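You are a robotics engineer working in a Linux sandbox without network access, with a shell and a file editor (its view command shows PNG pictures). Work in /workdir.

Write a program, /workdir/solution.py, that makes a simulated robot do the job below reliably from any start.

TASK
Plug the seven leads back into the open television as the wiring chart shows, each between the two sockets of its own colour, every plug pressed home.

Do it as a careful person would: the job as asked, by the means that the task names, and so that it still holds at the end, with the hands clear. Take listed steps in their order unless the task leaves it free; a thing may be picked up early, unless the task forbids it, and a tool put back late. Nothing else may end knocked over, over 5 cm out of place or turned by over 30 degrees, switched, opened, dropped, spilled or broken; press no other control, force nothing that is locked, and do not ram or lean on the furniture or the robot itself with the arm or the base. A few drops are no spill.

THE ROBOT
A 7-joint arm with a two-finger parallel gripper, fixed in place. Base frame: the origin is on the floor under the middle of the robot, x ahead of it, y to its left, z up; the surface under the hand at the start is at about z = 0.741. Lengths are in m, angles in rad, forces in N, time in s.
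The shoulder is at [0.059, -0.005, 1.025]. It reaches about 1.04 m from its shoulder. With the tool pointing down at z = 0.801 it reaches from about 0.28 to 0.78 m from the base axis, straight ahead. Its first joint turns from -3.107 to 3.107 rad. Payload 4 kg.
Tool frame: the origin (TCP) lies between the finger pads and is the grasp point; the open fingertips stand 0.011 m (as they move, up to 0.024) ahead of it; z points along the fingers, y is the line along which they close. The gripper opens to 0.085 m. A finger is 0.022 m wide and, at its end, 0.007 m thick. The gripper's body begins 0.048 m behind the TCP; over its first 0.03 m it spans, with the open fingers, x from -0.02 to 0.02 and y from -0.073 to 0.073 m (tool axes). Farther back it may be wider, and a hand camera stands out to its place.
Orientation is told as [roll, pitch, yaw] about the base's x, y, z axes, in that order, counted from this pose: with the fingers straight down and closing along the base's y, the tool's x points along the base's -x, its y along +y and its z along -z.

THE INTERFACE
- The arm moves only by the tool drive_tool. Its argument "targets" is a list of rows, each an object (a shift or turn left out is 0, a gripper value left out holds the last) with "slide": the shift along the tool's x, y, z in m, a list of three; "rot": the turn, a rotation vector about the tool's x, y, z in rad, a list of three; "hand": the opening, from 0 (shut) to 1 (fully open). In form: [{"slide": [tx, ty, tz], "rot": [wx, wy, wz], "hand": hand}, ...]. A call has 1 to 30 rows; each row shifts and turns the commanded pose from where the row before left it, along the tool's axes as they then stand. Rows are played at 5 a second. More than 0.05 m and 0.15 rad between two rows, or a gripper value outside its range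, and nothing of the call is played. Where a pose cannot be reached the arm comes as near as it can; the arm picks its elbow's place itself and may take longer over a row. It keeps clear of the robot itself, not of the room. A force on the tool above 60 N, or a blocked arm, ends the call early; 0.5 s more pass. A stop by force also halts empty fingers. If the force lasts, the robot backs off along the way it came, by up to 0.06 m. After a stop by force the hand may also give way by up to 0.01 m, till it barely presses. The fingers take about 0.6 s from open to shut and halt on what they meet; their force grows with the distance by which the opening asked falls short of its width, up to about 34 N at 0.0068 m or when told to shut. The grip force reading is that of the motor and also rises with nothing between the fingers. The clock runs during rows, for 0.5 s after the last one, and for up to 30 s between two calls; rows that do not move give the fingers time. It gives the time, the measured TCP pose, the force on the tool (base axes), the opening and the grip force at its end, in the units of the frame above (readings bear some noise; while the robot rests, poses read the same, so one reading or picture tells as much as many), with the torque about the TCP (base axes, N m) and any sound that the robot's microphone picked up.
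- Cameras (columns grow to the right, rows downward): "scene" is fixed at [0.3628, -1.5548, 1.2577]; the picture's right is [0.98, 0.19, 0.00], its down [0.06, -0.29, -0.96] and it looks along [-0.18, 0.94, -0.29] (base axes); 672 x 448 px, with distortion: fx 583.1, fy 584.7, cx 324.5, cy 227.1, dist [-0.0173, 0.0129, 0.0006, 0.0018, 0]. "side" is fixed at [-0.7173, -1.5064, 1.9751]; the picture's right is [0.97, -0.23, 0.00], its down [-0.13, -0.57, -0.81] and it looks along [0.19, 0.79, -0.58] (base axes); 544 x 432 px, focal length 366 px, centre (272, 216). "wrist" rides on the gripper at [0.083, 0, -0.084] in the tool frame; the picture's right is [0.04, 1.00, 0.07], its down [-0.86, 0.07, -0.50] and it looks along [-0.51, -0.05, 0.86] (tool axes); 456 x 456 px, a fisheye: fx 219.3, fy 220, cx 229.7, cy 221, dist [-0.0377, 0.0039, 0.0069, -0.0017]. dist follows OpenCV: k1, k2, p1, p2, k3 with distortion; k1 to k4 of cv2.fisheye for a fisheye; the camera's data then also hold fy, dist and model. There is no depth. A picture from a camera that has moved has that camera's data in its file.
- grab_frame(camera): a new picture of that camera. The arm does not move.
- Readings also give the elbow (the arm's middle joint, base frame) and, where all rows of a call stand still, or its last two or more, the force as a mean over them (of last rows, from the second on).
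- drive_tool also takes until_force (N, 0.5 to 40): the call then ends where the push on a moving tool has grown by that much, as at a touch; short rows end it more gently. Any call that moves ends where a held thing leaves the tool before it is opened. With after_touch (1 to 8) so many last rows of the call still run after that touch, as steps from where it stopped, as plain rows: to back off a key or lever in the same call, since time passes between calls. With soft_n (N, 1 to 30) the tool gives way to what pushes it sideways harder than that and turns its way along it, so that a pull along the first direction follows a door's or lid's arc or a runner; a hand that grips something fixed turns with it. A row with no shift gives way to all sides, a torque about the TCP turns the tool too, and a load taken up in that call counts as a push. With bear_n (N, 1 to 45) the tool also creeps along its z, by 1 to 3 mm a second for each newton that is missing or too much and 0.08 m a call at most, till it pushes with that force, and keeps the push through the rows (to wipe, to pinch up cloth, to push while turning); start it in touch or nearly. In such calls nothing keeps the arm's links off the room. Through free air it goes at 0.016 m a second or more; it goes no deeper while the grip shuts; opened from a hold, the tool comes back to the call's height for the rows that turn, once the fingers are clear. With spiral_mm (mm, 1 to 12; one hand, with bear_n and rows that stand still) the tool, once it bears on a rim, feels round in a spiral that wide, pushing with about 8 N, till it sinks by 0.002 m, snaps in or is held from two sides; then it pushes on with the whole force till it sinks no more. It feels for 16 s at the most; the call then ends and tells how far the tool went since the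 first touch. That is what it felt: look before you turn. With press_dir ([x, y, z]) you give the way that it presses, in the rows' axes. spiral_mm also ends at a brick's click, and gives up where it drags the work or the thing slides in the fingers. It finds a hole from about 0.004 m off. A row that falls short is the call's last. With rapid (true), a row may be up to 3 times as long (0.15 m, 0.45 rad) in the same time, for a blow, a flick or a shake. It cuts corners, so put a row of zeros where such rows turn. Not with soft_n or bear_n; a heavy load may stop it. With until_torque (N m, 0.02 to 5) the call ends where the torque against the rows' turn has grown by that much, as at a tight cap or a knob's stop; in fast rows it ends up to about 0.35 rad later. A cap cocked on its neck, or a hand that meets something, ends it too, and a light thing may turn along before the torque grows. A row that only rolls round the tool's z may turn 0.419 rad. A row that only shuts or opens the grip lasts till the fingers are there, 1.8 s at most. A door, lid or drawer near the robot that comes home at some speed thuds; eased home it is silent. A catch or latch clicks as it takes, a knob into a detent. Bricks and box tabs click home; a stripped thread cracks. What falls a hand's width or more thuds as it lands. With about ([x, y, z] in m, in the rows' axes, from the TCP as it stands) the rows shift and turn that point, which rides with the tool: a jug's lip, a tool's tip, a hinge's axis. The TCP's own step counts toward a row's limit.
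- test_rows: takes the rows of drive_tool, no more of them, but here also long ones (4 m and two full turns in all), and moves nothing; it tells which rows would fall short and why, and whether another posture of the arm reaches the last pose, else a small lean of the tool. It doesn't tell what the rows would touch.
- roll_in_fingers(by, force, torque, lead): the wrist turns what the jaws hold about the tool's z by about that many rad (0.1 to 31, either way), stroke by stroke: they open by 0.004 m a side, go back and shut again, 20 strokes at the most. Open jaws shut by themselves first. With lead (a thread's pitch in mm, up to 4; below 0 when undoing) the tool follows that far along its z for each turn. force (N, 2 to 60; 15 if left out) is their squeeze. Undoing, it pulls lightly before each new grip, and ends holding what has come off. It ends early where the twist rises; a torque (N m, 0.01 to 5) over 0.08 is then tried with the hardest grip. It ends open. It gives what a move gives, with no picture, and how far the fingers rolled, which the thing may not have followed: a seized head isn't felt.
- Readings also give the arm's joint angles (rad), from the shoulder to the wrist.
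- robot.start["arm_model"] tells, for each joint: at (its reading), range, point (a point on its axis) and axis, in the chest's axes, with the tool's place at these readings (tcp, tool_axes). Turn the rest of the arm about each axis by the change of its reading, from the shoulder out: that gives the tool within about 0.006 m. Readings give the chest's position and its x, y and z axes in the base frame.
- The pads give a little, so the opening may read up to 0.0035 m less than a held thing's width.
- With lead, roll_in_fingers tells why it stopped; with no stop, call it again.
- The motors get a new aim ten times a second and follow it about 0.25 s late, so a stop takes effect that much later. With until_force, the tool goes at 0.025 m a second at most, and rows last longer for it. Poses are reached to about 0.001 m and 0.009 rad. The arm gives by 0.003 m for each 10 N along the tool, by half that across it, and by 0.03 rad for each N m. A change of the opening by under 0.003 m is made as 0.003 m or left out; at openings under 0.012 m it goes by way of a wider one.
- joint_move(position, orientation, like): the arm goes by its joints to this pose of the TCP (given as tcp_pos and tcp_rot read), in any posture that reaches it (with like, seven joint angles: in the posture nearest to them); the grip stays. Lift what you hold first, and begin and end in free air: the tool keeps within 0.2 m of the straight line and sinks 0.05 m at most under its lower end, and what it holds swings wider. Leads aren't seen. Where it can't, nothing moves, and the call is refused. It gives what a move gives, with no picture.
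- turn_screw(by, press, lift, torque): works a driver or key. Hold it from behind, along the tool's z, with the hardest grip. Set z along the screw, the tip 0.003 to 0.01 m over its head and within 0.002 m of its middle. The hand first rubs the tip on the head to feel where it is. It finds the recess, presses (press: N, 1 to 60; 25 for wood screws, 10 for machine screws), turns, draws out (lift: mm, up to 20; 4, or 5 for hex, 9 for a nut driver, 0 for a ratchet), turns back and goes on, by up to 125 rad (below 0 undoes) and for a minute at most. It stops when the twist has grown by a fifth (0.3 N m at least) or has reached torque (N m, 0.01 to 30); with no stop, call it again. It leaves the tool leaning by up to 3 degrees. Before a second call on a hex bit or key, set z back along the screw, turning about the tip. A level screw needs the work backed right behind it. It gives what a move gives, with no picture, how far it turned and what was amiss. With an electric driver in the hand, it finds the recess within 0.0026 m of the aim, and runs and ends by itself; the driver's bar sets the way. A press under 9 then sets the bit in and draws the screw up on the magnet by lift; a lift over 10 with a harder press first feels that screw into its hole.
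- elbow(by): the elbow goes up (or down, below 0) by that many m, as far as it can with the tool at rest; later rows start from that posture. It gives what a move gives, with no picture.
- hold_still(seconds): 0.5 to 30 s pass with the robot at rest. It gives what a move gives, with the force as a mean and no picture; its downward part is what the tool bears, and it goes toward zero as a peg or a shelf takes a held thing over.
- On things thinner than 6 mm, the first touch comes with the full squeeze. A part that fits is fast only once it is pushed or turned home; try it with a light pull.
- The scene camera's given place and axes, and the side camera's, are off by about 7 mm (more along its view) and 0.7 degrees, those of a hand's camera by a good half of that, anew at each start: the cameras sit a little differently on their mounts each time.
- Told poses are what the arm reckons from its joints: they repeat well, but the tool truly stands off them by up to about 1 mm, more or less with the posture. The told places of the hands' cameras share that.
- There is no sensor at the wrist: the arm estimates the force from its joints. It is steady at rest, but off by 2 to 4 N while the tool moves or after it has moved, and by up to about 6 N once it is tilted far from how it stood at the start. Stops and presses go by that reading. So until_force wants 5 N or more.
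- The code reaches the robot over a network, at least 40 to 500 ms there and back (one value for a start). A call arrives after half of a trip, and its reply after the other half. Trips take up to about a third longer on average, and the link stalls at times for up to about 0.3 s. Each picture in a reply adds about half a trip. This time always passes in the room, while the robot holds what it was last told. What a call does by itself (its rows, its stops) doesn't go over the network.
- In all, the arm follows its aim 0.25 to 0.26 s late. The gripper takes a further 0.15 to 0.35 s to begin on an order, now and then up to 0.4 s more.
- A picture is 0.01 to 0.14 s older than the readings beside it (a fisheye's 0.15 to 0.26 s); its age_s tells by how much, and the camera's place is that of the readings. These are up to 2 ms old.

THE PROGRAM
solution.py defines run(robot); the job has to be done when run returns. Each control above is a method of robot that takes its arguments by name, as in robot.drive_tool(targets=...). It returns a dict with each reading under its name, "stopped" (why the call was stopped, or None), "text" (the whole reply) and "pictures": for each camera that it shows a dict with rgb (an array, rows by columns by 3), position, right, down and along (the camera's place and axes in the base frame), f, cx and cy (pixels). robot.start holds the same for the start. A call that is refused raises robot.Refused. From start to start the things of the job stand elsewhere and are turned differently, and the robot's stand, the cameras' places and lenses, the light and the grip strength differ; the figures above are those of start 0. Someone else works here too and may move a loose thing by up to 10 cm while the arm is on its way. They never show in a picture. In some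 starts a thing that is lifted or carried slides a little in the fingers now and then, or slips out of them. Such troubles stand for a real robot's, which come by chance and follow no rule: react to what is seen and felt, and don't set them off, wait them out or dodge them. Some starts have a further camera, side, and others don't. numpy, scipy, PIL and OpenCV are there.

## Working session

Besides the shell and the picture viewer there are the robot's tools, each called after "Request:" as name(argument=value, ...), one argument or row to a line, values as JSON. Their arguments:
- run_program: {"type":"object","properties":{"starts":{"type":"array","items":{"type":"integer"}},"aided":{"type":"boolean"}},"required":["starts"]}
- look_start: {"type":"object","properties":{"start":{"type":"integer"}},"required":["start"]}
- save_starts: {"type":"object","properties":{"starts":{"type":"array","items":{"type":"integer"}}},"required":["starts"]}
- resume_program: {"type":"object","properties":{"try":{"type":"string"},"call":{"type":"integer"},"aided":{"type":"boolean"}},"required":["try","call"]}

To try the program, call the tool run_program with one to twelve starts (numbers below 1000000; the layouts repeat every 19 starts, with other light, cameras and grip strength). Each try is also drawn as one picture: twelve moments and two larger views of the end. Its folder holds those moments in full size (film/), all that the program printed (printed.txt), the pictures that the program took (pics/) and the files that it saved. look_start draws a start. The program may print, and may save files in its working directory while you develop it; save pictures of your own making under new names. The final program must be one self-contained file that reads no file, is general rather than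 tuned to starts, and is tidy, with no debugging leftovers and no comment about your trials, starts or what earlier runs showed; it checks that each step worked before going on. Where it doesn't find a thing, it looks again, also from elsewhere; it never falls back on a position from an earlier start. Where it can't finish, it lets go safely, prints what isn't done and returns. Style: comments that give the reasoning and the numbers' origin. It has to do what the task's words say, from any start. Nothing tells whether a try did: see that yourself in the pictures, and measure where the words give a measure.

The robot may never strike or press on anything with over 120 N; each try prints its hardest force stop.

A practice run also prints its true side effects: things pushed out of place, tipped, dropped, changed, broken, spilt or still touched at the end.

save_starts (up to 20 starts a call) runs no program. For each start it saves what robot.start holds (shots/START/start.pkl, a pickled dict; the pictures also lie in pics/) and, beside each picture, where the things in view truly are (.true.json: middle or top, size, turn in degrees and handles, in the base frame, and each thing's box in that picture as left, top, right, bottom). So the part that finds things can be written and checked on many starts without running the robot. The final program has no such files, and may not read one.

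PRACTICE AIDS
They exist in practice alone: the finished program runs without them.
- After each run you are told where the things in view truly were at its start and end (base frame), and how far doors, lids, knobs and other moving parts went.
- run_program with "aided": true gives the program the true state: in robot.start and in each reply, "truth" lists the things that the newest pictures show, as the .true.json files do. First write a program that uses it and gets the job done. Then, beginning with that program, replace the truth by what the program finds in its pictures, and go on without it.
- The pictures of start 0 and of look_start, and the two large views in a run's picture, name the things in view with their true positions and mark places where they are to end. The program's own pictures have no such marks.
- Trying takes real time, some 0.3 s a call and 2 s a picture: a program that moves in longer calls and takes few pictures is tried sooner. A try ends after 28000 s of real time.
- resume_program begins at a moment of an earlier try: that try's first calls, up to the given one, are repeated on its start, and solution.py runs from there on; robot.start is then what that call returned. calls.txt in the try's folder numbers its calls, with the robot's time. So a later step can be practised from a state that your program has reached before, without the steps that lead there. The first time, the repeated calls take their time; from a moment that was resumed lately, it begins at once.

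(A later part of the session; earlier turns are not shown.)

```bash
cd /workdir && cat src/p6_job.py src/p7_job.py
```

```text
# ---------------------------------------------------------------------------
# Looking round
# ---------------------------------------------------------------------------

# Socket tops over the floor, to a centimetre: the told bench height and the television's.
NOMINAL_HEIGHT = 0.741 - BENCH_Z
# Merits of a fit: it is worth a closer look, it is taken for a plug, it surely is one.
FAINT_MERIT, LEAST_MERIT, SURE_MERIT = -0.25, 0.0, 0.5


def viewpoint(target, distance, yaw, pitch):
    """The hand's pose that has a target a little above the picture's middle, clear of the pads."""
    R = tool_axes((0, pitch, yaw))
    return Pose(target - R @ ((0.083, 0, -0.084) + distance * np.array([-0.2, 0, 0.98])), R)


class Lead:
    def __init__(self, name, sockets, paint):
        self.name, self.sockets, self.paint = name, sockets, paint
        self.seated = []        # the sockets that hold its plugs
        self.loose = []         # the poses of its other plugs, as far as they are known
        self.mirages = []       # places that seemed to hold one of them, but did not
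        self.misses = 0         # how often it has had its turn since a plug last went in
        self.detour = DETOUR    # what laying it down elsewhere costs at present

    @property
    def done(self):
        return len(self.seated) == 2


class Scout:
    """Keeps the picture of the room and the leads up to date, with the wrist's camera."""

    def __init__(self, arm):
        self.arm, self.room, self.leads = arm, None, []
        self.lookouts = []      # (view, the television's pose then) from the survey

    def look(self):
        view = self.arm.look()
        view.blank_chart(self.room.chart)
        return view

    def look_from(self, poses):
        self.room.furnish(self.leads)
        return [self.look() for pose in poses if self.arm.get_ready([pose], self.room)]

    def survey(self):
        """Finds the television, the chart and the leads, and calibrates the camera on the way."""
        arm = self.arm
        far = [View(arm.robot.start['pictures']['wrist'], arm.pose, arm.opening, arm.mount)]
        high = NOMINAL_HEIGHT + 0.28        # 5 cm over the chart, wherever that stands
        arm.grip(0.034)
        for x, y in ((0.4, -0.08), (0.4, -0.2), (0.4, 0.04), (0.32, -0.08), (0.5, -0.08),
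                     (0.36, 0.25), (0.36, -0.4), (0.4, -0.12)):
            arm.follow([arm.pose.shifted(max(high - arm.pose.p[2], 0) * UP)])
            pose = Pose((x, y, high), tool_axes((0, 0.2, np.pi)))
            if not arm.move_joints(pose, NEUTRAL):
                arm.follow([pose])
            far.append(arm.look())
            tv = find_tv(far[-4:], NOMINAL_HEIGHT)
            near = tv and self.views_all_round(tv)
            fit = near and calibrate(near, tv)
            if fit:
                break
        else:
            raise Setback('the television and its sockets are not to be made out')
        tv, arm.mount = fit
        near = [view for view in near if len(sight_slots(view, tv, 1.5 * MM)) >= 3]
        wiring, bench = socket_colours(near, tv), bench_tint(near, tv)
        self.room = Room(tv, find_chart(far + near, tv, wiring) or self.room.chart)
        tints = {name: colour for name, (_, colour) in wiring.items()}
        self.leads = [Lead(name, pair, Paint(name, tints, bench))
                      for name, (pair, _) in wiring.items()]
        # From the middle outward, so that no lead has to be laid out across a finished one.
        self.leads.sort(key=lambda lead: abs(SOCKETS[lead.sockets, 1].mean()))
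        self.lookouts = [(view, tv) for view in near]
        DBGS('scene', tv=tv, chart=self.room.chart, mount=arm.mount, wiring=wiring, bench=bench)
        for view in near:
            view.blank_chart(self.room.chart)
        views = near + self.bench_views(0)
        for lead in self.leads:
            self.spot(lead, views)

    def views_all_round(self, tv):
        """Pictures of the sockets with the wrist turned and tilted every way."""
        # Until the chart is found, it is taken to stand right behind the television.
        self.room = Room(tv, tv * Pose((0.15, 0, BENCH_Z), turn((0, -CHART_SLOPE, 0))))
        poses = [viewpoint(tv.out((0, y, 0)), distance, azimuth(tv.p) + quarters * np.pi / 2, pitch)
                 for y, distance, quarters, pitch in (
                     (0, 0.33, 2, 0.3), (-0.1, 0.27, 3, 0.4), (0.1, 0.27, 3, -0.1), (0.1, 0.27, 2, 0.6),
                     (-0.1, 0.27, 2, 0.6), (-0.1, 0.27, 1, -0.1), (0.1, 0.27, 1, 0.4))]
        return [self.arm.look() for pose in poses
                if self.arm.get_ready([self.room.raised(pose)], self.room)]

    def bench_views(self, variant):
        """Pictures of the bench round the television; each variant looks from other sides."""
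        yaw = np.pi + (0, 0.8, -0.8)[variant % 3]
        places = self.room.tv.out([(x, y, BENCH_Z) for x, y in (
            (0.15, 0.36), (-0.08, 0.36), (-0.08, -0.34), (0.15, -0.34))])
        return self.look_from([self.room.raised(viewpoint(place, 0.3, azimuth(place) + yaw, 0.35))
                               for place in places])

    def tv_views(self, lookouts):
        return self.look_from([self.room.tv * tv.inverse() * view.tool for view, tv in lookouts])

    def close_views(self, plug, variant):
        """Pictures of a plug from three sides, as low as the hand may go."""
        room, choices = self.room, []
        room.furnish(self.leads)
        for rank, yaw in enumerate(np.roll([np.pi, 2.1, -2.1, 1.0, -1.0], -variant)):
            R, poses = tool_axes((0, 0, azimuth(plug.p) + yaw)), []
            # The fingers stay beside the plug, where they do not hide it.
            for shift in ((-0.04, 0.1, 0), (-0.15, 0, 0), (-0.04, -0.1, 0)):
                pose = eased(Pose(plug.p + R @ shift + 0.07 * UP, R))
                while room.air_under(pose.out(room.hull)).min() < 0.04 or room.brushing([pose] * 2):
                    pose = pose.shifted(0.01 * UP)
                if room.passable([pose] * 2) and len(self.arm.kinematics.postures(pose)) > 5:
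                    poses.append(pose)
            choices.append((sum(0.4 + plug.p[2] - pose.p[2] for pose in poses) - 0.02 * rank, poses))
        return self.look_from(max(choices, key=lambda choice: choice[0])[1])

    def plugs_in(self, views, lead, around, reach, count, least):
        """Up to 'count' further loose plugs of a lead that the views show, the surest first."""
        tv, found = self.room.tv, []
        anchors = tv.out(SOCKETS[lead.seated])
        known = [*(anchors + 0.015 * UP), *(plug.p for plug in lead.loose), *lead.mirages]
        places = [place for place in plug_candidates(views, lead.paint, tv, around, reach, known)
                  if (np.linalg.norm(anchors - place, axis=1) < CORD_LENGTH + 0.03).all()]
        for place in places[:8]:
            merit, plug = fit_plug(views, lead.paint, oddness(tv, place, anchors), place)
            others = known + [other.p for _, other in found]
            is_socket = np.linalg.norm(tv.out(SOCKETS - 0.005 * UP) - plug.p, axis=1).min() < 0.013
            if merit > least and not is_socket and all(np.linalg.norm(plug.p - p) > 0.02 for p in others):
                found.append((merit, plug))
            if sum(merit > SURE_MERIT for merit, _ in found) >= count:
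                break
        DBG('   found', lead.name, [(round(float(m), 2), (tv.into(q.p) * 1e3).round().astype(int).tolist()) for m, q in found])
        return [self.at_rest(plug) for _, plug in sorted(found, key=lambda f: -f[0])[:count]]

    def at_rest(self, plug):
        """Evens out the noise of a fit where the plug plainly lies flat on the ground."""
        flat = Pose(plug.p, turn(azimuth(plug.R[:, 0]) * UP))
        resting = put_on_ground(flat, self.room)
        if abs(plug.R[2, 2]) > np.cos(0.12) and flat.gap(resting)[0] < 3 * MM:
            return flat.toward(resting, 0.4)
        return plug

    def spot(self, lead, views):
        """Searches all the bench for a lead's loose plugs."""
        lead.loose = []
        lead.loose = self.plugs_in(views, lead, self.room.tv.out((0.08, 0, 0)), (0.35, 0.65),
                                   2 - len(lead.seated), FAINT_MERIT)

    def search(self, lead):
        self.spot(lead, self.tv_views(self.lookouts[:5]) + self.bench_views(lead.misses))
        if not lead.loose:
            lead.mirages = []
            raise Setback('its plug is not to be seen')

    def inspect(self, lead, plug):
        """Finds a plug, and its neighbours, anew from close by, since they may have been moved."""
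        views = self.close_views(plug, lead.misses)
        lead.loose.remove(plug)
        if len(views) < 2:
            raise Setback('the camera cannot get near its plug')
        for other in self.leads:
            for near in [q for q in other.loose if other is not lead and q.gap(plug)[0] < 0.07]:
                other.loose.remove(near)
                other.loose += self.plugs_in(views, other, near.p, (0.06, 0.06), 1, LEAST_MERIT) or [near]
        seen = self.plugs_in(views, lead, plug.p, (0.11, 0.11), 1, LEAST_MERIT)
        DBGS('inspect', name=lead.name, n=len(views), guess=plug, found=seen, seated=list(lead.seated))
        DBG('   seen', lead.name, len(views), [(self.room.tv.into(q.p) * 1e3).round(1) for q in [plug] + seen], [DBGypr(self.room.tv.inverse() * q) for q in seen], [DBGT(lead.name, q) for q in seen])
        if not seen:
            lead.mirages.append(plug.p)
            raise Setback('its plug is not where it was expected')
        lead.loose += seen
        return seen[0]

    def follow_tv(self):
        """Checks from above that the television, which lies loose, is where it was."""
        for lookout in [self.lookouts[0]] * 3:
            views = self.tv_views([lookout])
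            shift = views and tv_shift(*lookout, views[0], self.room.tv)
            DBG('   tv shift', shift and shift.p * 1e3, shift and rotvec(shift.R)[2])
            # The arm's own reckoning is off by up to a millimetre.
            if not shift or np.abs(shift.out(SOCKETS) - SOCKETS).max() < 1.5 * MM:
                break
            self.room.tv = self.room.tv * shift

    def level_tv(self):
        """Notes that the television has come down flat, off the cord that it lay on."""
        tv = self.room.tv
        drop = np.abs(tv.R[2, :2]) @ TV_HALF
        self.room = Room(Pose(tv.p - drop * UP, turn(azimuth(tv.R[:, 0]) * UP)), self.room.chart)

    def check_sockets(self):
        """Looks whether a plug has come out again: its socket's slot then shows."""
        self.follow_tv()
        views = self.tv_views(self.lookouts)
        slots = collections.Counter(
            k for view in views for k, _ in sight_slots(view, self.room.tv, 2 * MM))
        DBGS('check', n=len(views), seated=[k for lead in self.leads for k in lead.seated])
        DBG('slots', dict(slots))
        for lead in self.leads:
            if any(slots[k] >= 3 for k in lead.seated):
                lead.seated, lead.loose = [k for k in lead.seated if slots[k] < 3], []


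# ---------------------------------------------------------------------------
# Pressing a plug home
# ---------------------------------------------------------------------------

# Arm and grip together give about this much for each newton, downward and sideways.
GIVE_DOWN, GIVE_ASIDE = 0.45 * MM, 0.2 * MM


class Insertion:
    """Feels for a slot with the held plug and presses it in until it snaps.

    The plug is lifted between tries: dragged over the socket, it would pivot in the fingers.
    """

    def __init__(self, arm, home, held):
        self.arm, self.home, self.down = arm, home, home.R[:, 0]
        # The hand's pose that has the plug's tip in the slot's mouth.
        self.top = (home * held.inverse()).shifted(-TIP_LENGTH * self.down)
        self.unloaded = arm.force
        arm.sounds = ''

    @property
    def snapped(self):
        return 'snap' in self.arm.sounds

    @property
    def depth(self):
        return (self.arm.pose.p - self.top.p) @ self.down

    @property
    def load(self):
        return (self.unloaded - self.arm.force) @ self.down

    def slide(self, by):
        """Shifts the arm's aim, which under load lies ahead of where the hand is."""
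        return self.arm.drive([{'slide': (by @ self.arm.pose.R).tolist()}])

    def touch(self, aim):
        """Sets the plug down with about 7 N, by aiming 3 mm too deep."""
        self.arm.follow([aim.shifted(-0.007 * self.down), aim.shifted(-0.003 * self.down)], 0.1)
        self.unloaded = self.arm.force
        self.arm.follow([aim.shifted(0.003 * self.down)], 0.07)

    def lift(self):
        self.slide(-(max(self.load, 0) * GIVE_DOWN + max(self.depth, 0) + 0.006) * self.down)

    def find_level(self):
        """Feels the socket's top beside the slot: pictures tell a held plug's length least well."""
        self.top = self.top.shifted(-0.003 * self.down)
        for _ in range(6):
            self.touch(self.top.shifted(0.006 * self.home.R[:, 2]))
            depth = self.depth
            self.top = self.top.shifted(depth * self.down)
            DBG('   level', depth * 1e3, self.arm.force - self.unloaded)
            if depth < 1.5 * MM:
                self.lift()
            if abs(depth) < 1.0 * MM:
                return
        raise Setback('its socket is not to be felt')

    def rock(self):
        """Rocks the plug by 4 degrees each way about the slot's mouth, to free it if wedged."""
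        here, mouth = self.arm.pose, self.home.out((BODY_HALF[0], 0, 0))
        spins = [turn(angle * here.R[:, 1]) for angle in (0, 0.035, 0.07, 0, -0.07, -0.035, 0)]
        self.arm.drive(as_rows([Pose(mouth + R @ (here.p - mouth), R @ here.R) for R in spins]))

    def push(self):
        """Pushes harder, 4 N at a time, for as long as the plug gives way. Returns the load.

        A slot resists like a spring, with up to 45 N at 4 mm, and then takes the plug in.
        """
        for step in range(16):
            DBG('    push', (self.arm.pose.p - self.top.p) @ self.home.R * 1e3, (self.arm.force - self.unloaded) @ self.home.R, self.snapped)
            if self.load > (14 if self.snapped else 48) or self.depth > TIP_LENGTH + 1.5 * MM \
                    or not self.snapped and self.depth < min(0.2 + 0.3 * step, 3) * MM:
                break
            # Giving way to most of the sideways force lets the slot centre the plug.
            aside = self.arm.force - self.unloaded + self.load * self.down
            if not self.slide(0.002 * self.down + 0.7 * GIVE_ASIDE * np.clip(aside, -8, 8)):
                break
            if self.load > 27 and self.depth > 2.5 * MM and not self.snapped:
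                self.rock()
        return self.load

    def push_afresh(self, width):
        """Half way in, a plug stands by itself. A fresh grip, higher up, takes out any wedging."""
        self.slide(-max(self.load, 0) * GIVE_DOWN * self.down)
        self.arm.grip(width + 0.008)
        self.slide((0.003 - self.depth) * self.down)
        self.arm.grip(0)
        self.slide(0.003 * self.down)
        self.push()

    def attempt(self, width, doubt):
        """Tries the likeliest places for the slot; whether the plug snapped in."""
        DBGS('press', top=self.top, home=self.home)
        self.find_level()
        # The aim is least sure in the direction of the lean, which the camera looks along.
        pads = unit(self.top.R[:, 1] - (self.top.R[:, 1] @ self.down) * self.down)
        grid = plane_grid(7 * MM, 5 * MM, 0.25 * MM)
        chance = np.exp(-np.hypot(grid[..., 0] / 1.2, grid[..., 1] / 0.7) / MM / np.sqrt(doubt))
        offsets = grid @ np.array([np.cross(pads, self.down), pads, self.down])
        for _ in range(12):
            self.touch(self.top.shifted(offsets.reshape(-1, 3)[cv2.blur(chance, (9, 9)).argmax()]))
            tried = self.arm.pose.p - self.top.p - self.depth * self.down
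            DBG('   feel', tried @ self.home.R * 1e3, self.depth * 1e3)
            load = self.push()
            if not self.snapped and self.depth > 4 * MM:
                self.push_afresh(width)
            DBGS('pushed', pose=self.arm.pose, snapped=self.snapped, top=self.top)
            if self.snapped:
                self.slide(-max(self.load, 0) * GIVE_DOWN * self.down)
                return True
            # After a hard or a deep push the plug may sit differently in the fingers.
            shaken = load > 20 or self.depth > 2.5 * MM
            self.top = self.top.shifted(0.3 * self.depth * self.down)
            self.lift()
            if shaken:
                break
            chance /= 1 + (1.4 * MM / (np.linalg.norm(offsets - tried, axis=-1) + 0.2 * MM)) ** 6
        return False


# ---------------------------------------------------------------------------
# The job
# ---------------------------------------------------------------------------

class Job:
    def __init__(self, robot):
        self.arm = Arm(robot)
        self.scout = Scout(self.arm)

    @property
    def room(self):
        return self.scout.room

    def prepare(self, planner):
        """Looks closely at a lead's plugs, until the best plan is for one that has been seen."""
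        lead, inspected = planner.lead, []
        if not lead.loose:
            self.scout.search(lead)
        while True:
            unseen = [plug for plug in lead.loose if plug not in inspected]
            plan = planner.plan() if inspected or len(unseen) > 1 else None
            if plan and plan.grasp.plug in inspected:
                return plan
            if not unseen:
                lead.loose = []
                raise Setback('there is no way to take its plug')
            inspected.append(self.scout.inspect(lead, plan.grasp.plug if plan else unseen[0]))

    def take(self, lead, plan):
        """Lowers the open hand round a plug and closes it. Returns the grasp as it came out."""
        arm, room, grasp = self.arm, self.room, plan.grasp
        # The hand's back may press on the cord and shift the plug, so it is watched on the way.
        plug, tool = grasp.plug, grasp.tool
        for height in (0.02, 0, 0, 0):
            arm.follow([tool.shifted(height * UP)], 0.3, 8)
            misfit, seen = track_plug(self.scout.look(), lead.paint, room.tv, plug)
            DBG('   near', height, misfit, (seen.p - plug.p) * 1e3, DBGypr(room.tv.inverse() * seen), bool(arm.state['stopped']), (arm.pose.p - tool.p) * 1e3, DBGT(lead.name, seen))
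            DBGS('near', name=lead.name, guess=plug, plug=seen, h=height, seated=list(lead.seated))
            if misfit > 0.8:
                raise Setback('its plug went out of sight')
            plug = seen
            spin = turn(rotvec(shortest_turn(grasp.plug.R[:, 0], plug.R[:, 0])) * UP)
            tool = Pose(plug.p + spin @ (grasp.tool.p - grasp.plug.p), spin @ grasp.tool.R)
            tool.p[2] = grasp.tool.p[2]
            if height:
                arm.follow([tool.shifted(height * UP)], 0.3)
            elif np.all(np.array(arm.pose.gap(tool)) < (2 * MM, 0.12)):
                break
        held = arm.pose.inverse() * plug
        arm.grip(0)
        DBG('   width', arm.opening, 'wanted', grasp.width, arm.force)
        if arm.opening < CORD_RADIUS:
            raise Setback('the fingers closed on nothing')
        return grasp._replace(plug=plug, tool=arm.pose, held=held)

    def firm_up(self, lead, grasp):
        """Makes sure that the pads lie flat on a pair of faces, and looks how the plug sits."""
        for wait in (10, 0):
            misses = np.abs(self.arm.opening - 2 * BODY_HALF[1:])
            if misses.min() > MM and wait:
                self.arm.drive([{}] * wait)
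        if misses.min() > 1.5 * MM:
            raise Setback('the pads did not close flat on its plug')
        closing = 1 + misses.argmin()
        grasp = grasp._replace(held=squared_up(grasp.held, closing), width=2 * BODY_HALF[closing])
        return self.look_in_hand(lead, grasp, 1, 0)

    def look_in_hand(self, lead, grasp, doubt, noise):
        """The grasp with the plug's pose looked at anew, if it has slid by more than 'noise'."""
        if abs(self.arm.opening - grasp.width) > 2.5 * MM:
            raise Setback('its plug slipped in the fingers')
        seen = fit_held(self.arm.look(), lead.paint, grasp.held, doubt)
        DBG('   held', grasp.held.into(seen.p) * 1e3, np.degrees(rotvec(grasp.held.R.T @ seen.R)), self.arm.opening, DBGT(lead.name, self.arm.pose * seen))
        DBGS('held', name=lead.name, guess=grasp.held, seen=seen)
        return grasp._replace(held=seen) if grasp.held.gap(seen)[0] > noise else grasp

    def carry(self, plan, held):
        """Takes the held plug to just over its place, ready to stop if the lead is caught."""
        arm = self.arm
        for path, guard in zip(plan.route(arm.pose, held, plan.home), (15, None, 18)):
            if path and not arm.follow(path, 0.4, guard):
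                DBG('   carry stop', arm.state['stopped'], arm.force, arm.opening, arm.joints)
                raise Setback('the lead was held back or lost on the way')

    def lay_down(self, lead, plan, held):
        self.carry(plan, held)
        self.arm.follow([plan.home * held.inverse()], 0.3, 6)
        # It has been laid as well as can be, so from there even a poor plan is worth a try.
        lead.loose, lead.detour = [plug for plug in (plan.home, plan.lying) if plug], 1.5 * DETOUR
        lead.misses += 1

    def plug_in(self, planner, plan, grasp):
        """Brings the held plug to a socket and presses it home."""
        lead = planner.lead
        distance, angle = grasp.held.gap(plan.grasp.held)
        if distance > 0.004 or angle > 0.15:
            plan = planner.plan_on(planner.to_sockets([grasp]))
            DBGP(plan, self.room.tv)
            if plan is None:
                raise Setback('its plug sits badly in the fingers')
        lead.loose = []
        self.carry(plan, grasp.held)
        for doubt in (1, 3, 4):
            self.arm.follow([(plan.home * grasp.held.inverse()).shifted(HOVER * UP)], 0.3)
            grasp = self.look_in_hand(lead, grasp, doubt, 1.5 * MM / doubt)
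            if Insertion(self.arm, plan.home, grasp.held).attempt(grasp.width, doubt):
                lead.seated.append(plan.socket)
                lead.loose = [plan.lying] if plan.lying else []
                lead.misses, lead.detour, lead.mirages = 0, DETOUR, []
                return
        raise Setback('its plug did not snap in')

    def put_aside(self, planner, grasp):
        """Lays a plug that cannot go on where it is easy to take again, or else where it is."""
        arm, lead = self.arm, planner.lead
        plan = arm.opening > CORD_RADIUS and not arm.state['stopped'] and planner.plan_on(
            planner.to_ground([grasp._replace(tool=arm.pose)]))
        lead.loose = []
        DBGP(plan or None, self.room.tv)
        with contextlib.suppress(Setback):
            if plan:
                self.lay_down(lead, plan, grasp.held)
        if arm.opening > CORD_RADIUS and not lead.loose:
            air = min(self.room.hand_clearance(arm.pose, arm.opening)) - 0.015
            arm.follow([arm.pose.shifted(-max(air, 0) * UP)], 0.4, 8)

    def let_go(self):
        """Opens the fingers and draws them out of the cords.

        A cord may lie over a leaning finger or be wound round it. So the hand backs out and
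        comes upright, and wherever it feels a pull it goes back and tries another way.
        """
        arm = self.arm
        arm.grip(max(arm.opening, 0.012) + 0.01)
        back = -arm.pose.R[:, 2]
        low = arm.pose.shifted(0.02 * back + 0.02 * UP)
        top = self.room.above(low)
        for sway, share, yaw in ((0.03, 1, 0), (0.08, 0.5, 0), (0, 1, 1.5), (0, 1, -1.5),
                                 (-0.08, 1, 0), (0, 1, 3), (0, 1, -3)):
            R = turn(yaw * UP) @ low.toward(top, share).R
            path = [low, Pose(low.toward(top, 0.35).p + sway * back * (1, 1, 0), R), Pose(top.p, R)]
            if self.room.passable(path[1:]) and arm.margin_from_here(path, self.room) > -0.05:
                arm.follow(path, 0.5, 8)
                if not arm.state['stopped']:
                    break
                DBG('   snag', sway, yaw, arm.state['stopped'][:50], arm.force, self.room.tv.into(arm.pose.p))
                DBGS('snag', view=arm.look() and 0)
        else:
            DBG('   forced out')
            arm.follow([low], 0.5)
        arm.rise(self.room)

    def take_turn(self, lead):
        """Takes one loose plug of a lead to its socket, or to a better place to take it from."""
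        self.scout.follow_tv()
        planner = Planner(self.arm, self.room, self.scout.leads, lead)
        plan = self.prepare(planner)
        DBGP(plan, self.room.tv)
        pinned = pinning_corner(lead, self.room.tv) is not None
        DBGS('state', tv=self.room.tv, leads={x.name: (list(x.seated), list(x.loose), x.misses) for x in self.scout.leads})
        # If taking it from here fails, laying it elsewhere becomes the better bet.
        lead.detour *= 0.7
        self.arm.grip(plan.grasp.opening)
        self.room.furnish(self.scout.leads)
        if not self.arm.get_ready(path_of(plan), self.room):
            raise Setback('the arm did not get over its plug')
        self.room.furnish(self.scout.leads, lead, lead.loose)
        grasp = None
        try:
            grasp = self.take(lead, plan)
            lead.loose.remove(plan.grasp.plug)
            if plan.socket is None:
                self.lay_down(lead, plan, grasp.held)
            else:
                grasp = self.firm_up(lead, grasp)
                self.plug_in(planner, plan, grasp)
        except Setback:
            if grasp:
                self.put_aside(planner, grasp)
            raise
        finally:
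            self.let_go()
        if pinned:
            self.scout.level_tv()

    def wire(self):
        """Gives each lead its turns, then checks all sockets; three times round at the most."""
        for _ in range(3):
            for lead in self.scout.leads:
                for _ in range(7):
                    if lead.done:
                        break
                    DBG('==', lead.name, len(lead.seated), 't', self.arm.state['time_s'], DBGN())
                    try:
                        self.take_turn(lead)
                    except Setback as setback:
                        print(f'{lead.name} lead: {setback}')
                        lead.misses += 1
                    if 'pop' in self.arm.sounds:
                        self.arm.sounds = ''
                        self.scout.check_sockets()
            self.scout.check_sockets()
            if all(lead.done for lead in self.scout.leads):
                break


def run(robot):
    job = Job(robot)
    try:
        job.scout.survey()
        job.wire()
    except (Setback, robot.Refused) as trouble:
        print(f'Giving up: {trouble}')
    done = [lead.name for lead in job.scout.leads if lead.done]
    missing = [name for name in COLOURS if name not in done]
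    print(f'Not plugged in at both ends: {", ".join(missing)}' if missing
          else 'All seven leads are plugged in.')
```

```bash
cd /workdir && cat src/p3_plugs.py
```

```text
# ---------------------------------------------------------------------------
# Finding plugs
# ---------------------------------------------------------------------------

def colour_of(a_tint):
    return np.exp(a_tint @ np.array([[0.707, -0.707, 0], [0.408, 0.408, -0.816], [1, 1, 1]])) - 12


def shades(a_tint, gains, sheens=(0,)):
    """The tints that a paint takes in more or less light and with more or less sheen."""
    rgb = colour_of(a_tint)
    return tint([np.clip(gain * (rgb + sheen * rgb.min()), 0, 255)
                 for gain in gains for sheen in sheens])


def tint_distance(tints, samples):
    """Distance to the nearest sample; brightness counts a quarter."""
    scale = np.float32([1, 1, 0.25])
    a, b = tints * scale, samples * scale
    squares = (a * a).sum(-1)[..., None] - 2 * a @ b.T + (b * b).sum(-1)
    return np.sqrt(np.maximum(squares.min(-1), 1e-6))


class Paint:
    """Tells how much pixels look like one lead, by tables over all colours."""

    LEVELS = 64

    def __init__(self, name, tints, bench):
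        every = tint((np.indices([self.LEVELS] * 3).reshape(3, -1).T + 0.5) * 256 / self.LEVELS)
        lit, any_light = np.geomspace(0.6, 1.4, 5), np.geomspace(0.2, 1.4, 10)

        def distance(colour, gains):
            sheens = (0,) if colour == 'white' else (-0.6, -0.4, -0.2, 0, 0.3)
            return tint_distance(every, shades(tints[colour], gains, sheens))

        def likeness(own, rival):
            return np.exp(-0.5 * (own / 0.16) ** 2) / (1 + ((own + 0.01) / (rival + 0.01)) ** 3)

        greys = np.geomspace(0.03, 0.2 if name == 'white' else 1.3, 12)
        room = tint_distance(every, np.vstack([shades(bench, np.geomspace(0.3, 2, 10)),
                                               shades(tints['white'], greys)]))
        others = np.min([distance(colour, lit) for colour in tints if colour != name], 0)
        self.any_face = likeness(distance(name, any_light), np.minimum(room, others + 0.08))
        self.lit_face = likeness(distance(name, lit), np.minimum(room, others))
        metal = shades(tints['white'] + (0.03, 0.06, 0), np.geomspace(0.55, 1.5, 6))
        self.metal = np.exp(-0.5 * (tint_distance(every, metal) / 0.1) ** 2)
        self.rgb = colour_of(tints[name])
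        self.tip_half = MM * np.array([4, 6 if name in ('red', 'blue', 'brown') else 4, 2.5])

    def index(self, rgb):
        r, g, b = np.moveaxis((rgb * (self.LEVELS / 256)).astype(int), -1, 0)
        return (r * self.LEVELS + g) * self.LEVELS + b


def unlike(rgb, background):
    """0 where a colour is that of its background, toward 1 where it stands out."""
    squares = (((tint(rgb) - tint(background)) * np.float32([1, 1, 0.35])) ** 2).sum(-1)
    return squares ** 2 / (squares ** 2 + 0.075 ** 4)


def plug_candidates(views, paint, tv, around, reach, taken):
    """Places near 'around' where several views agree on a plug-sized patch of the paint."""
    step, spots = 3 * MM, []
    grid = plane_grid(reach[0], reach[1], step) + tv.into(around) * (1, 1, 0)
    ground = cv2.dilate(ground_height(grid, tv), np.ones((3, 3)))
    for lift in (8 * MM, 18 * MM, 28 * MM):
        points = tv.out(grid + (ground + lift)[..., None] * UP)
        total, weights = 0, 1e-6
        for view in views:
            pixels = view.project(points)
            like = paint.lit_face[paint.index(look_up(view.rgb, pixels))]
            like *= look_up(view.striking, pixels)
            distance = np.linalg.norm(points - view.camera.p, axis=-1)
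            weight = look_up(view.free, pixels) * (0.4 / np.maximum(distance, 0.25)) ** 4
            total, weights = total + weight * np.sqrt(like), weights + weight
        like = (total / (weights + 0.2)) ** 2
        # A plug fills 12 mm square; a cord is too thin for that and a board too wide.
        patch = cv2.blur(like, (5, 5))
        patch -= 0.7 * cv2.dilate(patch, cv2.circle(np.zeros((19, 19), np.uint8), (9, 9), 9, 1))
        for place in taken:
            patch[np.linalg.norm(points - place, axis=-1) < 0.02] = 0
        peaks = (patch == cv2.dilate(patch, np.ones((7, 7)))) & (patch > 0.1)
        spots += zip(patch[peaks], points[peaks])
    kept = []
    for score, place in sorted(spots, key=lambda s: -s[0]):
        if all(np.linalg.norm((place - other)[:2]) > 0.022 for other in kept):
            kept.append(place)
    return kept


class CloseUp:
    """The surroundings of a point, cut from a view as a pinhole picture of 0.5 mm a pixel."""

    HALF, PIXEL = 100, 0.5 * MM

    def __init__(self, view, point, paint):
        self.eye, along = view.camera.p, unit(point - view.camera.p)
        right = unit(np.cross(view.camera.R[:, 1], along))
        self.axes = np.array([right, np.cross(along, right), along]).T
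        distance = np.linalg.norm(point - self.eye)
        self.focal = distance / self.PIXEL
        self.grain = distance / view.focal[0]
        grid = plane_grid(*[self.HALF * self.PIXEL] * 2, self.PIXEL).transpose(1, 0, 2)
        pixels = view.project(Pose(point, self.axes).out(grid))
        rgb = look_up(view.rgb, pixels)
        index = paint.index(rgb)
        free = look_up(view.free, pixels)
        painted = paint.any_face[index]
        if free.max() > 0.5:
            painted *= unlike(rgb, np.median(rgb[free > 0.5], 0))
        self.sharp = np.float32(np.dstack([rgb, painted]))
        self.soft = cv2.GaussianBlur(self.sharp, (0, 0), 2)
        self.sharp = cv2.GaussianBlur(self.sharp, (0, 0), 0.8)
        self.marks = cv2.GaussianBlur(np.float32(np.dstack(
            [painted, paint.metal[index], np.clip(1.6 - rgb.max(-1) / 80, 0, 1), free])), (0, 0), 1.2)

    def project(self, p, R, points):
        """Pixels of plug points, for many poses (p, R) at once."""
        q = np.float32(points) @ np.float32(R.transpose(0, 2, 1) @ self.axes)
        q += np.float32((p - self.eye) @ self.axes)[:, None]
        return q[..., :2] * (self.focal / q[..., 2:]).astype(np.float32) + self.HALF


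CORNERS = np.array(list(itertools.product((-1, 1), repeat=3)))
EDGES = np.array([(i, j) for i in range(8) for j in range(i)
                  if (CORNERS[i] != CORNERS[j]).sum() == 1])
# The two faces that meet in each edge, as the axis of each face and its side of the box.
FACE_AXES = np.array([np.flatnonzero(CORNERS[i] == CORNERS[j]) for i, j in EDGES])
FACE_SIDES = np.take_along_axis(CORNERS[EDGES[:, 0]], FACE_AXES, 1)
TIP_MIDDLE = np.array([BODY_HALF[0] + TIP_LENGTH / 2, 0, 0])
PLUG_HULL = np.vstack([CORNERS * BODY_HALF, TIP_MIDDLE + CORNERS[4:] * (4, 5, 2.5) * MM])


def box_edges(close, p, R, middle, half, image, reach, count):
    """Looks to both sides of a box's edges, at 'count' places on each.

    Returns the picture inside and outside, and how much each edge counts as a part of the
    outline and as a fold between two faces in sight (its length in mm, or nothing).
    """
    corners = close.project(p, R, middle + CORNERS * half)
    a, b = corners[:, EDGES[:, 0]], corners[:, EDGES[:, 1]]
    length = np.linalg.norm(b - a, axis=-1) + 1e-6
    normal = (b - a)[..., ::-1] * np.float32([1, -1]) / length[..., None]
    normal *= np.sign((normal * (a - corners.mean(1)[:, None])).sum(-1))[..., None]
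    shares = np.float32((np.arange(count) + 0.7) / (count + 0.4))[:, None]
    on = a[:, :, None] + (b - a)[:, :, None] * shares
    across = np.float32(reach / close.PIXEL) * normal[:, :, None]
    inside, outside = (look_up(image, side.reshape(len(p), -1, 2)).reshape(*on.shape[:3], -1)
                       for side in (on - across, on + across))
    eye = np.einsum('hi,hij->hj', close.eye - p, R) - middle
    facing = (eye[:, FACE_AXES] * FACE_SIDES - half[FACE_AXES])
    widths = facing / np.linalg.norm(eye, axis=1)[:, None, None] * 2 * half[FACE_AXES[:, ::-1]]
    length *= look_up(close.marks, (a + b) / 2)[..., 3] * (close.PIXEL / MM)
    outline = length * ((widths > 0).sum(-1) == 1)
    fold = length * np.clip(widths.min(-1) / reach - 1, 0, 1)
    return inside, outside, outline, fold


def behind_body(close, p, R, points):
    """Which of these plug points the plug's own body hides."""
    rays = np.einsum('hi,hij->hj', close.eye - p, R)[:, None] - points + 1e-9
    first, second = (-BODY_HALF - points) / rays, (BODY_HALF - points) / rays
    enter, leave = np.minimum(first, second).max(-1), np.maximum(first, second).min(-1)
    return (enter < leave) & (leave > 0)


def contrast(difference):
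    """0 to 1, half way at a step of 35 grey levels."""
    size = np.sqrt(np.einsum('...c,...c', difference[..., :3], difference[..., :3]))
    return size / (size + 35)


def plug_score(closeups, paint, p, R, rough):
    """How well plugs at many poses (p, R) explain the close-ups: about 1 at best.

    It rewards paint inside the outline and not outside, contrast along the outline and the
    folds, metal at the tip, black at the boot and paint again on the cord.
    """
    tip_points = TIP_MIDDLE + CORNERS * paint.tip_half * 0.55
    tip_edges = TIP_MIDDLE + CORNERS[EDGES].mean(1) * paint.tip_half + (0.1 * MM, 0, 0)
    tail = MM * np.array([(-x, 0, 0) for x in (12, 17, 21, 25)])
    points = np.vstack([CORNERS * BODY_HALF * 0.55, tip_points, tail])
    total, weights = 0, 0.05
    for close in closeups:
        image, reach = (close.soft, 2.2 * MM) if rough else (close.sharp, 1.2 * close.grain)
        inside, outside, outline, fold = box_edges(
            close, p, R, 0, BODY_HALF, image, reach, 3 if rough else 5)
        step = inside - outside
        score = (outline * (contrast(step) * (0.4 + 0.6 * inside[..., 3]) + 0.4 * step[..., 3]
                            - 0.25).mean(-1)).sum(-1)
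        painted = np.minimum(inside[..., 3], outside[..., 3]).mean(-1)
        score += (fold * (contrast(step.mean(2)) * (0.4 + 0.6 * painted) - 0.15)).sum(-1)
        inside, outside, outline, _ = box_edges(
            close, p, R, TIP_MIDDLE, paint.tip_half, image, reach, 2)
        outline *= ~behind_body(close, p, R, tip_edges)
        score += (outline * (contrast(inside - outside).mean(-1) - 0.35)).sum(-1)
        marks = look_up(close.marks, close.project(p, R, points))
        shown = marks[..., 3].copy()
        shown[:, 8:] *= ~behind_body(close, p, R, points[8:])
        for part, mark, worth in ((slice(0, 8), 0, 30), (slice(8, 16), 1, 20),
                                  (slice(16, 17), 2, 6), (slice(17, 20), 0, 12)):
            score += worth * (shown[:, part] * (marks[:, part, mark] - 0.4)).mean(1)
        total += score
        weights += close.marks[70:130, 70:130, 3].mean()
    return total / weights / 110


def climb(score, starts, spreads, rounds):
    """Improves poses by random steps that shrink as they close in.

    'spreads' holds the first steps' sizes along and about a plug's own axes.
    Returns (score, pose) for each start, the best first.
    """
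    random, tries, kept = np.random.default_rng(0), 72, 12
    n = len(starts)
    p, R = np.array([s.p for s in starts]), np.array([s.R for s in starts])
    cover = np.tile(np.eye(6), (n, 1, 1))
    rank = np.log(kept + 0.5) - np.log(np.arange(1, kept + 1))
    rank /= rank.sum()

    def moved(steps):
        x = steps * spreads
        spin = turn(x[..., 3:].reshape(-1, 3)).reshape(n, -1, 3, 3)
        return ((p[:, None] + x[..., :3] @ R.transpose(0, 2, 1)).reshape(-1, 3),
                (R[:, None] @ spin).reshape(-1, 3, 3))

    for _ in range(rounds):
        steps = random.normal(size=(n, tries, 6)) @ np.linalg.cholesky(cover).transpose(0, 2, 1)
        order = np.argsort(-score(*moved(steps)).reshape(n, tries))[:, :kept]
        best = np.take_along_axis(steps, order[..., None], 1)
        cover = 0.4 * cover + 0.6 * np.einsum('k,nki,nkj->nij', rank, best, best)
        p, R = moved((rank @ best)[:, None])
    return sorted(zip(score(p, R), map(Pose, p, R)), key=lambda found: -found[0])


def plug_turn(R1, R2):
    """The angle between two plugs; half a turn about its axis leaves a plug the same."""
    cosines = (R1 * R2).sum(0)
    return np.arccos(np.clip((cosines[0] + abs(cosines[1] + cosines[2]) - 1) / 2, -1, 1))


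def close_ups(views, place, paint):
    """The five nearest views that show a place."""
    closeups = [CloseUp(view, place, paint) for view in views]
    closeups = [c for c in closeups if c.marks[82:118, 82:118, 3].mean() > 0.5]
    return sorted(closeups, key=lambda c: c.grain)[:5]


def oddness(tv, place, anchors):
    """A function that tells how unlikely it is that a plug near a place has the poses (p, R).

    It cannot sink into what it lies on, it seldom hangs over it or points up, and its cord,
    which leaves each plug straight for 15 mm, has to reach the socket that anchors it.
    """
    cell, centre = 2 * MM, tv.into(place)
    ground = np.float32(ground_height(centre + plane_grid(0.06, 0.06, cell), tv))
    ground = cv2.erode(ground, np.ones((3, 3)))

    def odd(p, R):
        points = tv.into(PLUG_HULL @ R.transpose(0, 2, 1) + p[:, None])
        under = look_up(ground, np.clip((points - centre)[..., 1::-1] / cell + 30, 0, 60))
        air = (points[..., 2] - under).min(1) / MM
        cost = 0.02 * np.maximum(-air - 1.5, 0) + 0.004 * np.clip(air - 1.5, 0, 10)
        for anchor in anchors:
            span = np.linalg.norm(p - 0.029 * R[..., 0] - (anchor + 0.039 * UP), axis=-1)
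            cost += 20 * np.maximum(span + 0.03 - CORD_LENGTH, 0)
        return cost + 0.3 * np.maximum(R[:, 2, 0] - 0.1, 0)

    return odd


def outline_fit(closeups, paint, odd, place, guess=None):
    """(score, pose) of the plug at about this place, however it lies, or near a guess."""
    def score(p, R, rough=False):
        return plug_score(closeups, paint, p, R, rough) - odd(p, R)

    if guess is None:
        angles = list(itertools.product(range(0, 360, 20), (0, 25, 50, 70), (0, 45, 90, 135)))
        R = Rotation.from_euler('ZYX', angles, degrees=True).as_matrix()
        shifts = MM * np.array([(0, 0, 0), (0, 0, -5), (4, 0, -2), (-4, 0, -2), (0, 4, -2),
                                (0, -4, -2)])
        scores = np.array([score(np.tile(place + s, (len(R), 1)), R, True) for s in shifts])
        starts = []
        for k in np.argsort(-scores.max(0))[:60]:
            if all(plug_turn(R[k], start.R) > 0.6 for start in starts):
                starts.append(Pose(place + shifts[scores[:, k].argmax()], R[k]))
    else:
        starts = [guess] * 2
    rough = climb(lambda p, R: score(p, R, True), starts[:6], [2.5 * MM] * 3 + [0.18] * 3, 8)
    return climb(score, [pose for _, pose in rough[:3]], [0.8 * MM] * 3 + [0.08] * 3, 14)[0]


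# The corners of a box's faces, in order round each, by axis and side.
QUADS = np.array([[np.flatnonzero(CORNERS[:, axis] == side) for side in (-1, 1)]
                  for axis in range(3)])[..., [0, 1, 3, 2]]


class Sketch:
    """Compares a close-up, pixel by pixel, with a drawn plug near the given poses.

    Each face is drawn in one shade, which is fitted, since the light is not known. The ground
    behind the plug is filled in from around it.
    """

    def __init__(self, close, paint, poses):
        self.close = close
        self.parts = [(TIP_MIDDLE, paint.tip_half), (np.zeros(3), BODY_HALF),
                      MM * np.array([(-12, 0, 0), (2, 3, 3)]),            # boot
                      MM * np.array([(-17, 0, 0), (3, 1.7, 1.7)])]        # the cord's straight end
        self.step = max(close.grain, 0.7 * MM) / close.PIXEL
        outlines = close.project(np.array([q.p for q in poses]), np.array([q.R for q in poses]),
                                 MM * np.vstack([CORNERS * (11, 9, 6), CORNERS * (19, 6, 3)]))
        self.origin = outlines.min((0, 1)) - 7 * self.step
        outlines = np.round((outlines - self.origin) / self.step).astype(np.int32)
        self.grid = np.float32(np.indices(outlines.max((0, 1)) + 8).T)
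        pixels = np.ascontiguousarray(self.origin + self.grid * self.step)
        self.rgb = cv2.GaussianBlur(look_up(close.sharp, pixels), (0, 0), 0.5)[..., :3]
        painted, _, black, free = np.moveaxis(look_up(close.marks, pixels), -1, 0)
        free, covered = np.float32(free > 0.9), np.zeros(free.shape, np.float32)
        for outline in outlines.reshape(-1, 8, 2):
            cv2.fillConvexPoly(covered, cv2.convexHull(outline), 1)
        # The television's black parts count as ground even right by the plug, or else they
        # would pass for its shaded faces.
        black = cv2.erode(np.float32((black > 0.9) & (painted < 0.2)), np.ones((3, 3)))
        around = np.maximum(1 - cv2.dilate(covered, np.ones((5, 5))), 30 * black)
        around = free * around * (1.02 - painted) + 1e-6
        sums = np.dstack([self.rgb * around[..., None], around])
        sums = cv2.GaussianBlur(sums, (0, 0), 1.5) + 0.01 * cv2.GaussianBlur(sums, (0, 0), 6)
        self.ground = sums[..., :3] / sums[..., 3:]
        free = cv2.erode(free, np.ones((2, 2)), anchor=(0, 0))
        self.used = (free * cv2.dilate(covered, np.ones((9, 9))))[:-1, :-1] > 0
        self.unexplained = (self._features(self.rgb - self.ground) ** 2).sum()
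        # A face may be much lighter or darker than expected, but its hue is off by little.
        metal, body = np.full(3, 170.0), 0.7 * paint.rgb
        self.shades = np.float32([metal] * 3 + [body] * 3 + [0.2 * metal, body])
        self.stiffness = 12 * block_diag(*[
            np.linalg.cholesky(np.linalg.inv(0.4 * np.outer(s, s) + 200 * (np.eye(3) + 1))).T
            for s in self.shades])

    def _features(self, image):
        """Steps between neighbours, which soft shadows hardly change, and a little of the level."""
        at = image[:-1, :-1][self.used]
        return np.vstack([at / 4, image[1:, :-1][self.used] - at, image[:-1, 1:][self.used] - at])

    def _faces(self, pose, middle, half, blur):
        """How much of each pixel the three near faces of a box cover."""
        corners = self.close.project(pose.p[None], pose.R[None], middle + CORNERS * half)[0]
        eye = pose.into(self.close.eye) - middle
        quads = ((corners - self.origin) / self.step)[QUADS[np.arange(3), (eye > 0).astype(int)]]
        normals = unit((np.roll(quads, -1, 1) - quads)[..., ::-1] * (1, -1))
        normals *= np.sign((normals * (quads.mean(1)[:, None] - quads)).sum(-1))[..., None]
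        inside = self.grid @ np.float32(normals.reshape(12, 2).T)
        inside -= np.float32((normals * quads).sum(-1).ravel())
        s = np.tanh(inside * np.float32(0.8 / blur))
        return (np.maximum(s[..., 0::4] + s[..., 2::4], 0) * np.float32((np.abs(eye) > half) / 4)
                * np.maximum(s[..., 1::4] + s[..., 3::4], 0))

    def misfit(self, pose, blur):
        layers = [self._faces(pose, middle, half, blur) for middle, half in self.parts]
        layers[2:] = [layer.sum(-1, keepdims=True) for layer in layers[2:]]
        left = np.float32(1)
        for layer in layers if pose.into(self.close.eye)[0] > 0 else layers[::-1]:     # near to far
            total = layer.sum(-1, keepdims=True)
            layer *= np.minimum(left / (total + 1e-6), 1)
            left = np.maximum(left - total, 0)
        A = self._features(np.dstack(layers))
        b = self._features(self.rgb - left * self.ground) - A @ self.shades
        change = np.linalg.solve(np.kron(A.T @ A, np.eye(3)) + self.stiffness.T @ self.stiffness,
                                 (A.T @ b).ravel())
        return np.append(b - A @ np.float32(change.reshape(-1, 3)), self.stiffness @ change)


def descend(misfit, steps):
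    """Gauss-Newton from zero, with slopes taken over the given steps. Returns (cost, x)."""
    x = np.zeros(len(steps))
    errors = misfit(x)
    for _ in range(12):
        J = np.array([misfit(x + step) - errors for step in np.diag(steps)])
        move = -np.linalg.solve(J @ J.T * (1 + 0.01 * np.eye(len(x))), J @ errors)
        move *= steps / max(1, np.abs(move).max() / 12)
        better, at = min(((misfit(x + k * move), x + k * move) for k in (1, 2.2)),
                         key=lambda tried: tried[0] @ tried[0])
        if better @ better > 0.999 * (errors @ errors):
            break
        errors, x = better, at
    return errors @ errors, x


def sketch_fit(closeups, paint, guesses, axes, spreads, shifts=np.eye(3)):
    """(misfit, pose) of the plug that is drawn most like the close-ups, near one of the guesses.

    The misfit is the share of the pictures' contrast that stays unexplained. 'spreads' tells how
    far off a guess may well be, along and about the given axes.
    """
    sketches = [Sketch(close, paint, guesses) for close in closeups]
    scale = np.sqrt(sum(sketch.unexplained for sketch in sketches) + 1)

    def moved(guess, x):
        return Pose(guess.p + shifts @ x[:3], turn(axes @ x[3:6]) @ guess.R)

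    def misfit(guess, x):
        pose, blur = moved(guess, x), np.exp(x[6])
        return np.concatenate([sketch.misfit(pose, blur) / scale for sketch in sketches]
                              + [0.06 * x / (*spreads, 0.5)])

    found = []
    for guess in guesses:
        cost, x = descend(functools.partial(misfit, guess),
                          np.array([0.1 * MM] * 3 + [0.01] * 3 + [0.03]))
        found.append((cost, moved(guess, x)))
    return min(found, key=lambda f: f[0])


def fit_plug(views, paint, odd, place):
    """(merit, pose) of the plug at about this place: its outline's score less its misfit."""
    closeups = close_ups(views, place, paint)
    if len(closeups) < 2:
        return -1.0, Pose(place, np.eye(3))
    score, pose = outline_fit(closeups, paint, odd, place)
    if score < 0.3:
        return -1.0, pose
    # The outline tells least well how a plug is rolled and pitched and which end is which.
    angles = [(0, 0, roll) for roll in (0, 45, 90, 135)] + [(0, 35, 0), (0, 35, 90), (180, 0, 0)]
    level = turn(azimuth(pose.R[:, 0]) * UP)
    guesses = [pose] + [Pose(pose.p, R) for R in
                        level @ Rotation.from_euler('ZYX', angles, degrees=True).as_matrix()
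                        if odd(pose.p[None], R[None]) < 0.2]
    loosely = [0.01] * 3 + [1.0] * 3
    _, pose = sketch_fit(closeups, paint, guesses, np.eye(3), loosely)
    misfit, pose = sketch_fit(closeups, paint, [pose], np.eye(3), loosely)
    DBG('   fit', len(closeups), score, misfit, pose.p * 1e3)
    return score - misfit, pose


def refit(view, closeup, paint, guesses, axes, spreads):
    """As sketch_fit, from one view. That tells next to nothing of depth, so of all shifts
    that look alike only the likeliest is allowed: the one square to the ray, in units of spread.
    """
    ray = unit((guesses[0].p - view.camera.p) @ axes / spreads[:3])
    shifts = axes * spreads[:3] @ (np.eye(3) - np.outer(ray, ray)) / spreads[:3]
    return sketch_fit([closeup], paint, guesses, axes, spreads, shifts)


def track_plug(view, paint, tv, guess):
    """(misfit, pose) of a plug that may have slid or rolled a little on the ground."""
    closeup = CloseUp(view, guess.p, paint)
    _, rough = outline_fit([closeup], paint, oddness(tv, guess.p, []), guess.p, guess)
    spreads = np.array([5 * MM, 5 * MM, MM, 0.08, 0.08, 0.2])
    ray = unit((rough.p - view.camera.p) / spreads[:3])
    slid = rough.p + ray * spreads[:3] * (ray @ ((guess.p - rough.p) / spreads[:3]))
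    return refit(view, closeup, paint, [guess, Pose(slid, guess.R), Pose(slid, rough.R)],
                 np.eye(3), spreads)


def closing_axis(held):
    """Which of a held plug's axes the pads close along."""
    return np.argmax(np.abs(held.R[1]))


def squared_up(held, closing):
    """A plug's pose in the tool frame once the pads have centred it and turned it flat."""
    across = held.R[:, closing] * np.copysign(1, held.R[1, closing])
    return Pose(held.p * (1, 0, 1), shortest_turn(across, (0, 1, 0)) @ held.R)


def fit_held(view, paint, held, doubt):
    """The pose, in the tool frame, of the plug between the pads; 'doubt' widens the search."""
    guess, closing = view.tool * held, closing_axis(held)
    closeup = CloseUp(view, guess.p, paint)
    closeup.marks[..., 3] = 1
    spreads = np.array([3 * MM * doubt, 1.5 * MM * doubt, 1.5 * MM * doubt, 0.005, 0.005, 0.005])
    spreads[[closing, 3 + closing]] = MM, 0.03 * doubt
    guesses = [guess]
    if held.R[0, 0] < 0:
        # From the cord's side a plug's length does not show, but how deep it is gripped does.
        spreads[[0, 3 - closing]] = spreads[[3 - closing, 0]]
        guesses += [guess.shifted(depth * guess.R[:, 3 - closing]) for depth in (-3 * MM, 3 * MM)]
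    _, pose = refit(view, closeup, paint, guesses, guess.R, spreads)
    return squared_up(view.tool.inverse() * pose, closing)


# ---------------------------------------------------------------------------
# Following cords
# ---------------------------------------------------------------------------

# A cord is kept as points this far apart.
LINK = 0.01


def cord_evidence(views, paint, a, b):
    """How much the links from a to b look like a lead's cord, from 0 to 1.

    A cord has the paint along its middle and something else to both sides, in every view.
    """
    total, weights = 0.2, 0.6       # where no view tells, a little evidence is granted
    for view in views:
        first, last = view.project(a), view.project(b)
        ray = b - view.camera.p
        reach = 4.5 * MM * view.focal[0] / np.linalg.norm(ray, axis=1, keepdims=True)
        across = unit(last - first)[:, ::-1] * (1, -1) * reach
        on = np.stack([first + share * (last - first) for share in (0.4, 0.9)])
        middle, left, right = (look_up(view.rgb, on + side * across) for side in (0, 1, -1))
        # Blur mixes a thin cord with its ground, so its colour is also tried unmixed.
        unmixed = np.clip(2 * middle - (left + right) / 2, 0, 255)
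        painted = paint.any_face[paint.index(np.stack([middle, unmixed, left, right]))]
        like = painted[:2].max(0) * (1 - 0.5 * painted[2:].mean(0)) * np.minimum(
            contrast(2 * (middle - left)), contrast(2 * (middle - right)))
        # A link that points at the camera shows nothing of itself.
        weight = look_up(view.free, on)[1] * (1 - (unit(ray) * unit(b - a)).sum(1) ** 2)
        total, weights = total + weight * np.sqrt(like).mean(0), weights + weight
    return (total / weights) ** 2


def trace_cord(views, paint, air_under, plug, other=None):
    """A lead's cord from one plug on, to the other if that is known: (points, their evidence).

    Many courses are grown side by side, link by link, and the likeliest kept. So the trace gets
    across stretches where the cord is hidden or lies on its own colour.
    """
    random, kept, tries = np.random.default_rng(0), 400, 16
    boot = (-BODY_HALF[0] - BOOT_LENGTH, 0, 0)
    views = sorted(views, key=lambda view: np.linalg.norm(view.camera.p - plug.out((-0.1, 0, 0))))[:7]
    courses = plug.out([[np.add(boot, (LINK, 0, 0)), boot]])
    scores, evidence = np.zeros(1), np.ones((1, 1))
    for left in np.arange(CORD_LENGTH - LINK, -MM, -LINK):
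        parent = np.arange(kept * tries) % len(courses)
        end = courses[parent, -1]
        ahead = unit(end - courses[parent, -2])
        way = unit(ahead + random.normal(size=end.shape) * random.choice((0.1, 0.2, 0.4, 0.8), (len(end), 1)))
        point = end + LINK * way
        seen, air = cord_evidence(views, paint, end, point), air_under(point) - CORD_RADIUS
        seen *= np.linalg.norm(courses[parent] - point[:, None], axis=-1).min(1) > 0.7 * LINK
        # It bends unwillingly, is drawn down by its weight and cannot sink into the ground.
        score = (scores[parent] + seen - 0.2 * ((way - ahead) ** 2).sum(1)
                 - np.interp(air, (-0.05, -MM, 0, 0.01, 0.08, 0.3), (5, 0, 0, 0.03, 0.1, 1.2)))
        if other:
            aim = other.out(np.subtract(boot, (min(left, LINK), 0, 0)))
            score -= 100 * np.maximum(np.linalg.norm(point - aim, axis=1) - max(left, LINK), 0)
        order = np.argsort(-score)
        _, first = np.unique(np.round(point[order] / (2.5 * MM)) @ (1, 1e3, 1e6), return_index=True)
        best = order[np.sort(first)[:kept]]
        scores, evidence = score[best], np.column_stack([evidence[parent[best]], seen[best]])
        courses = np.concatenate([courses[parent[best]], point[best, None]], 1)
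    return courses[0, 1:], evidence[0]


def finely(cord):
    """A cord's points at every millimetre."""
    return np.vstack([np.linspace(a, b, 10, endpoint=False) for a, b in zip(cord, cord[1:])])


def overlap(upper, lower):
    """The points of one course that lie on another, seen from above."""
    upper, lower = finely(upper), finely(lower)
    return upper[np.linalg.norm((upper[:, None] - lower)[..., :2], axis=-1).min(1) < 1.5 * MM]


def showing(views, paint, points):
    """How much of a paint the views show at some points, the near and steep views counting most."""
    total, weights = 0, 1e-6
    for view in views:
        rgb, seen = view.sample(points[None])
        ray = view.camera.p - points.mean(0)
        weight = seen * (ray[2] / (ray @ ray)) ** 4
        total, weights = total + (weight * paint.any_face[paint.index(rgb)]).sum(), weights + weight.sum()
    return total / weights
```

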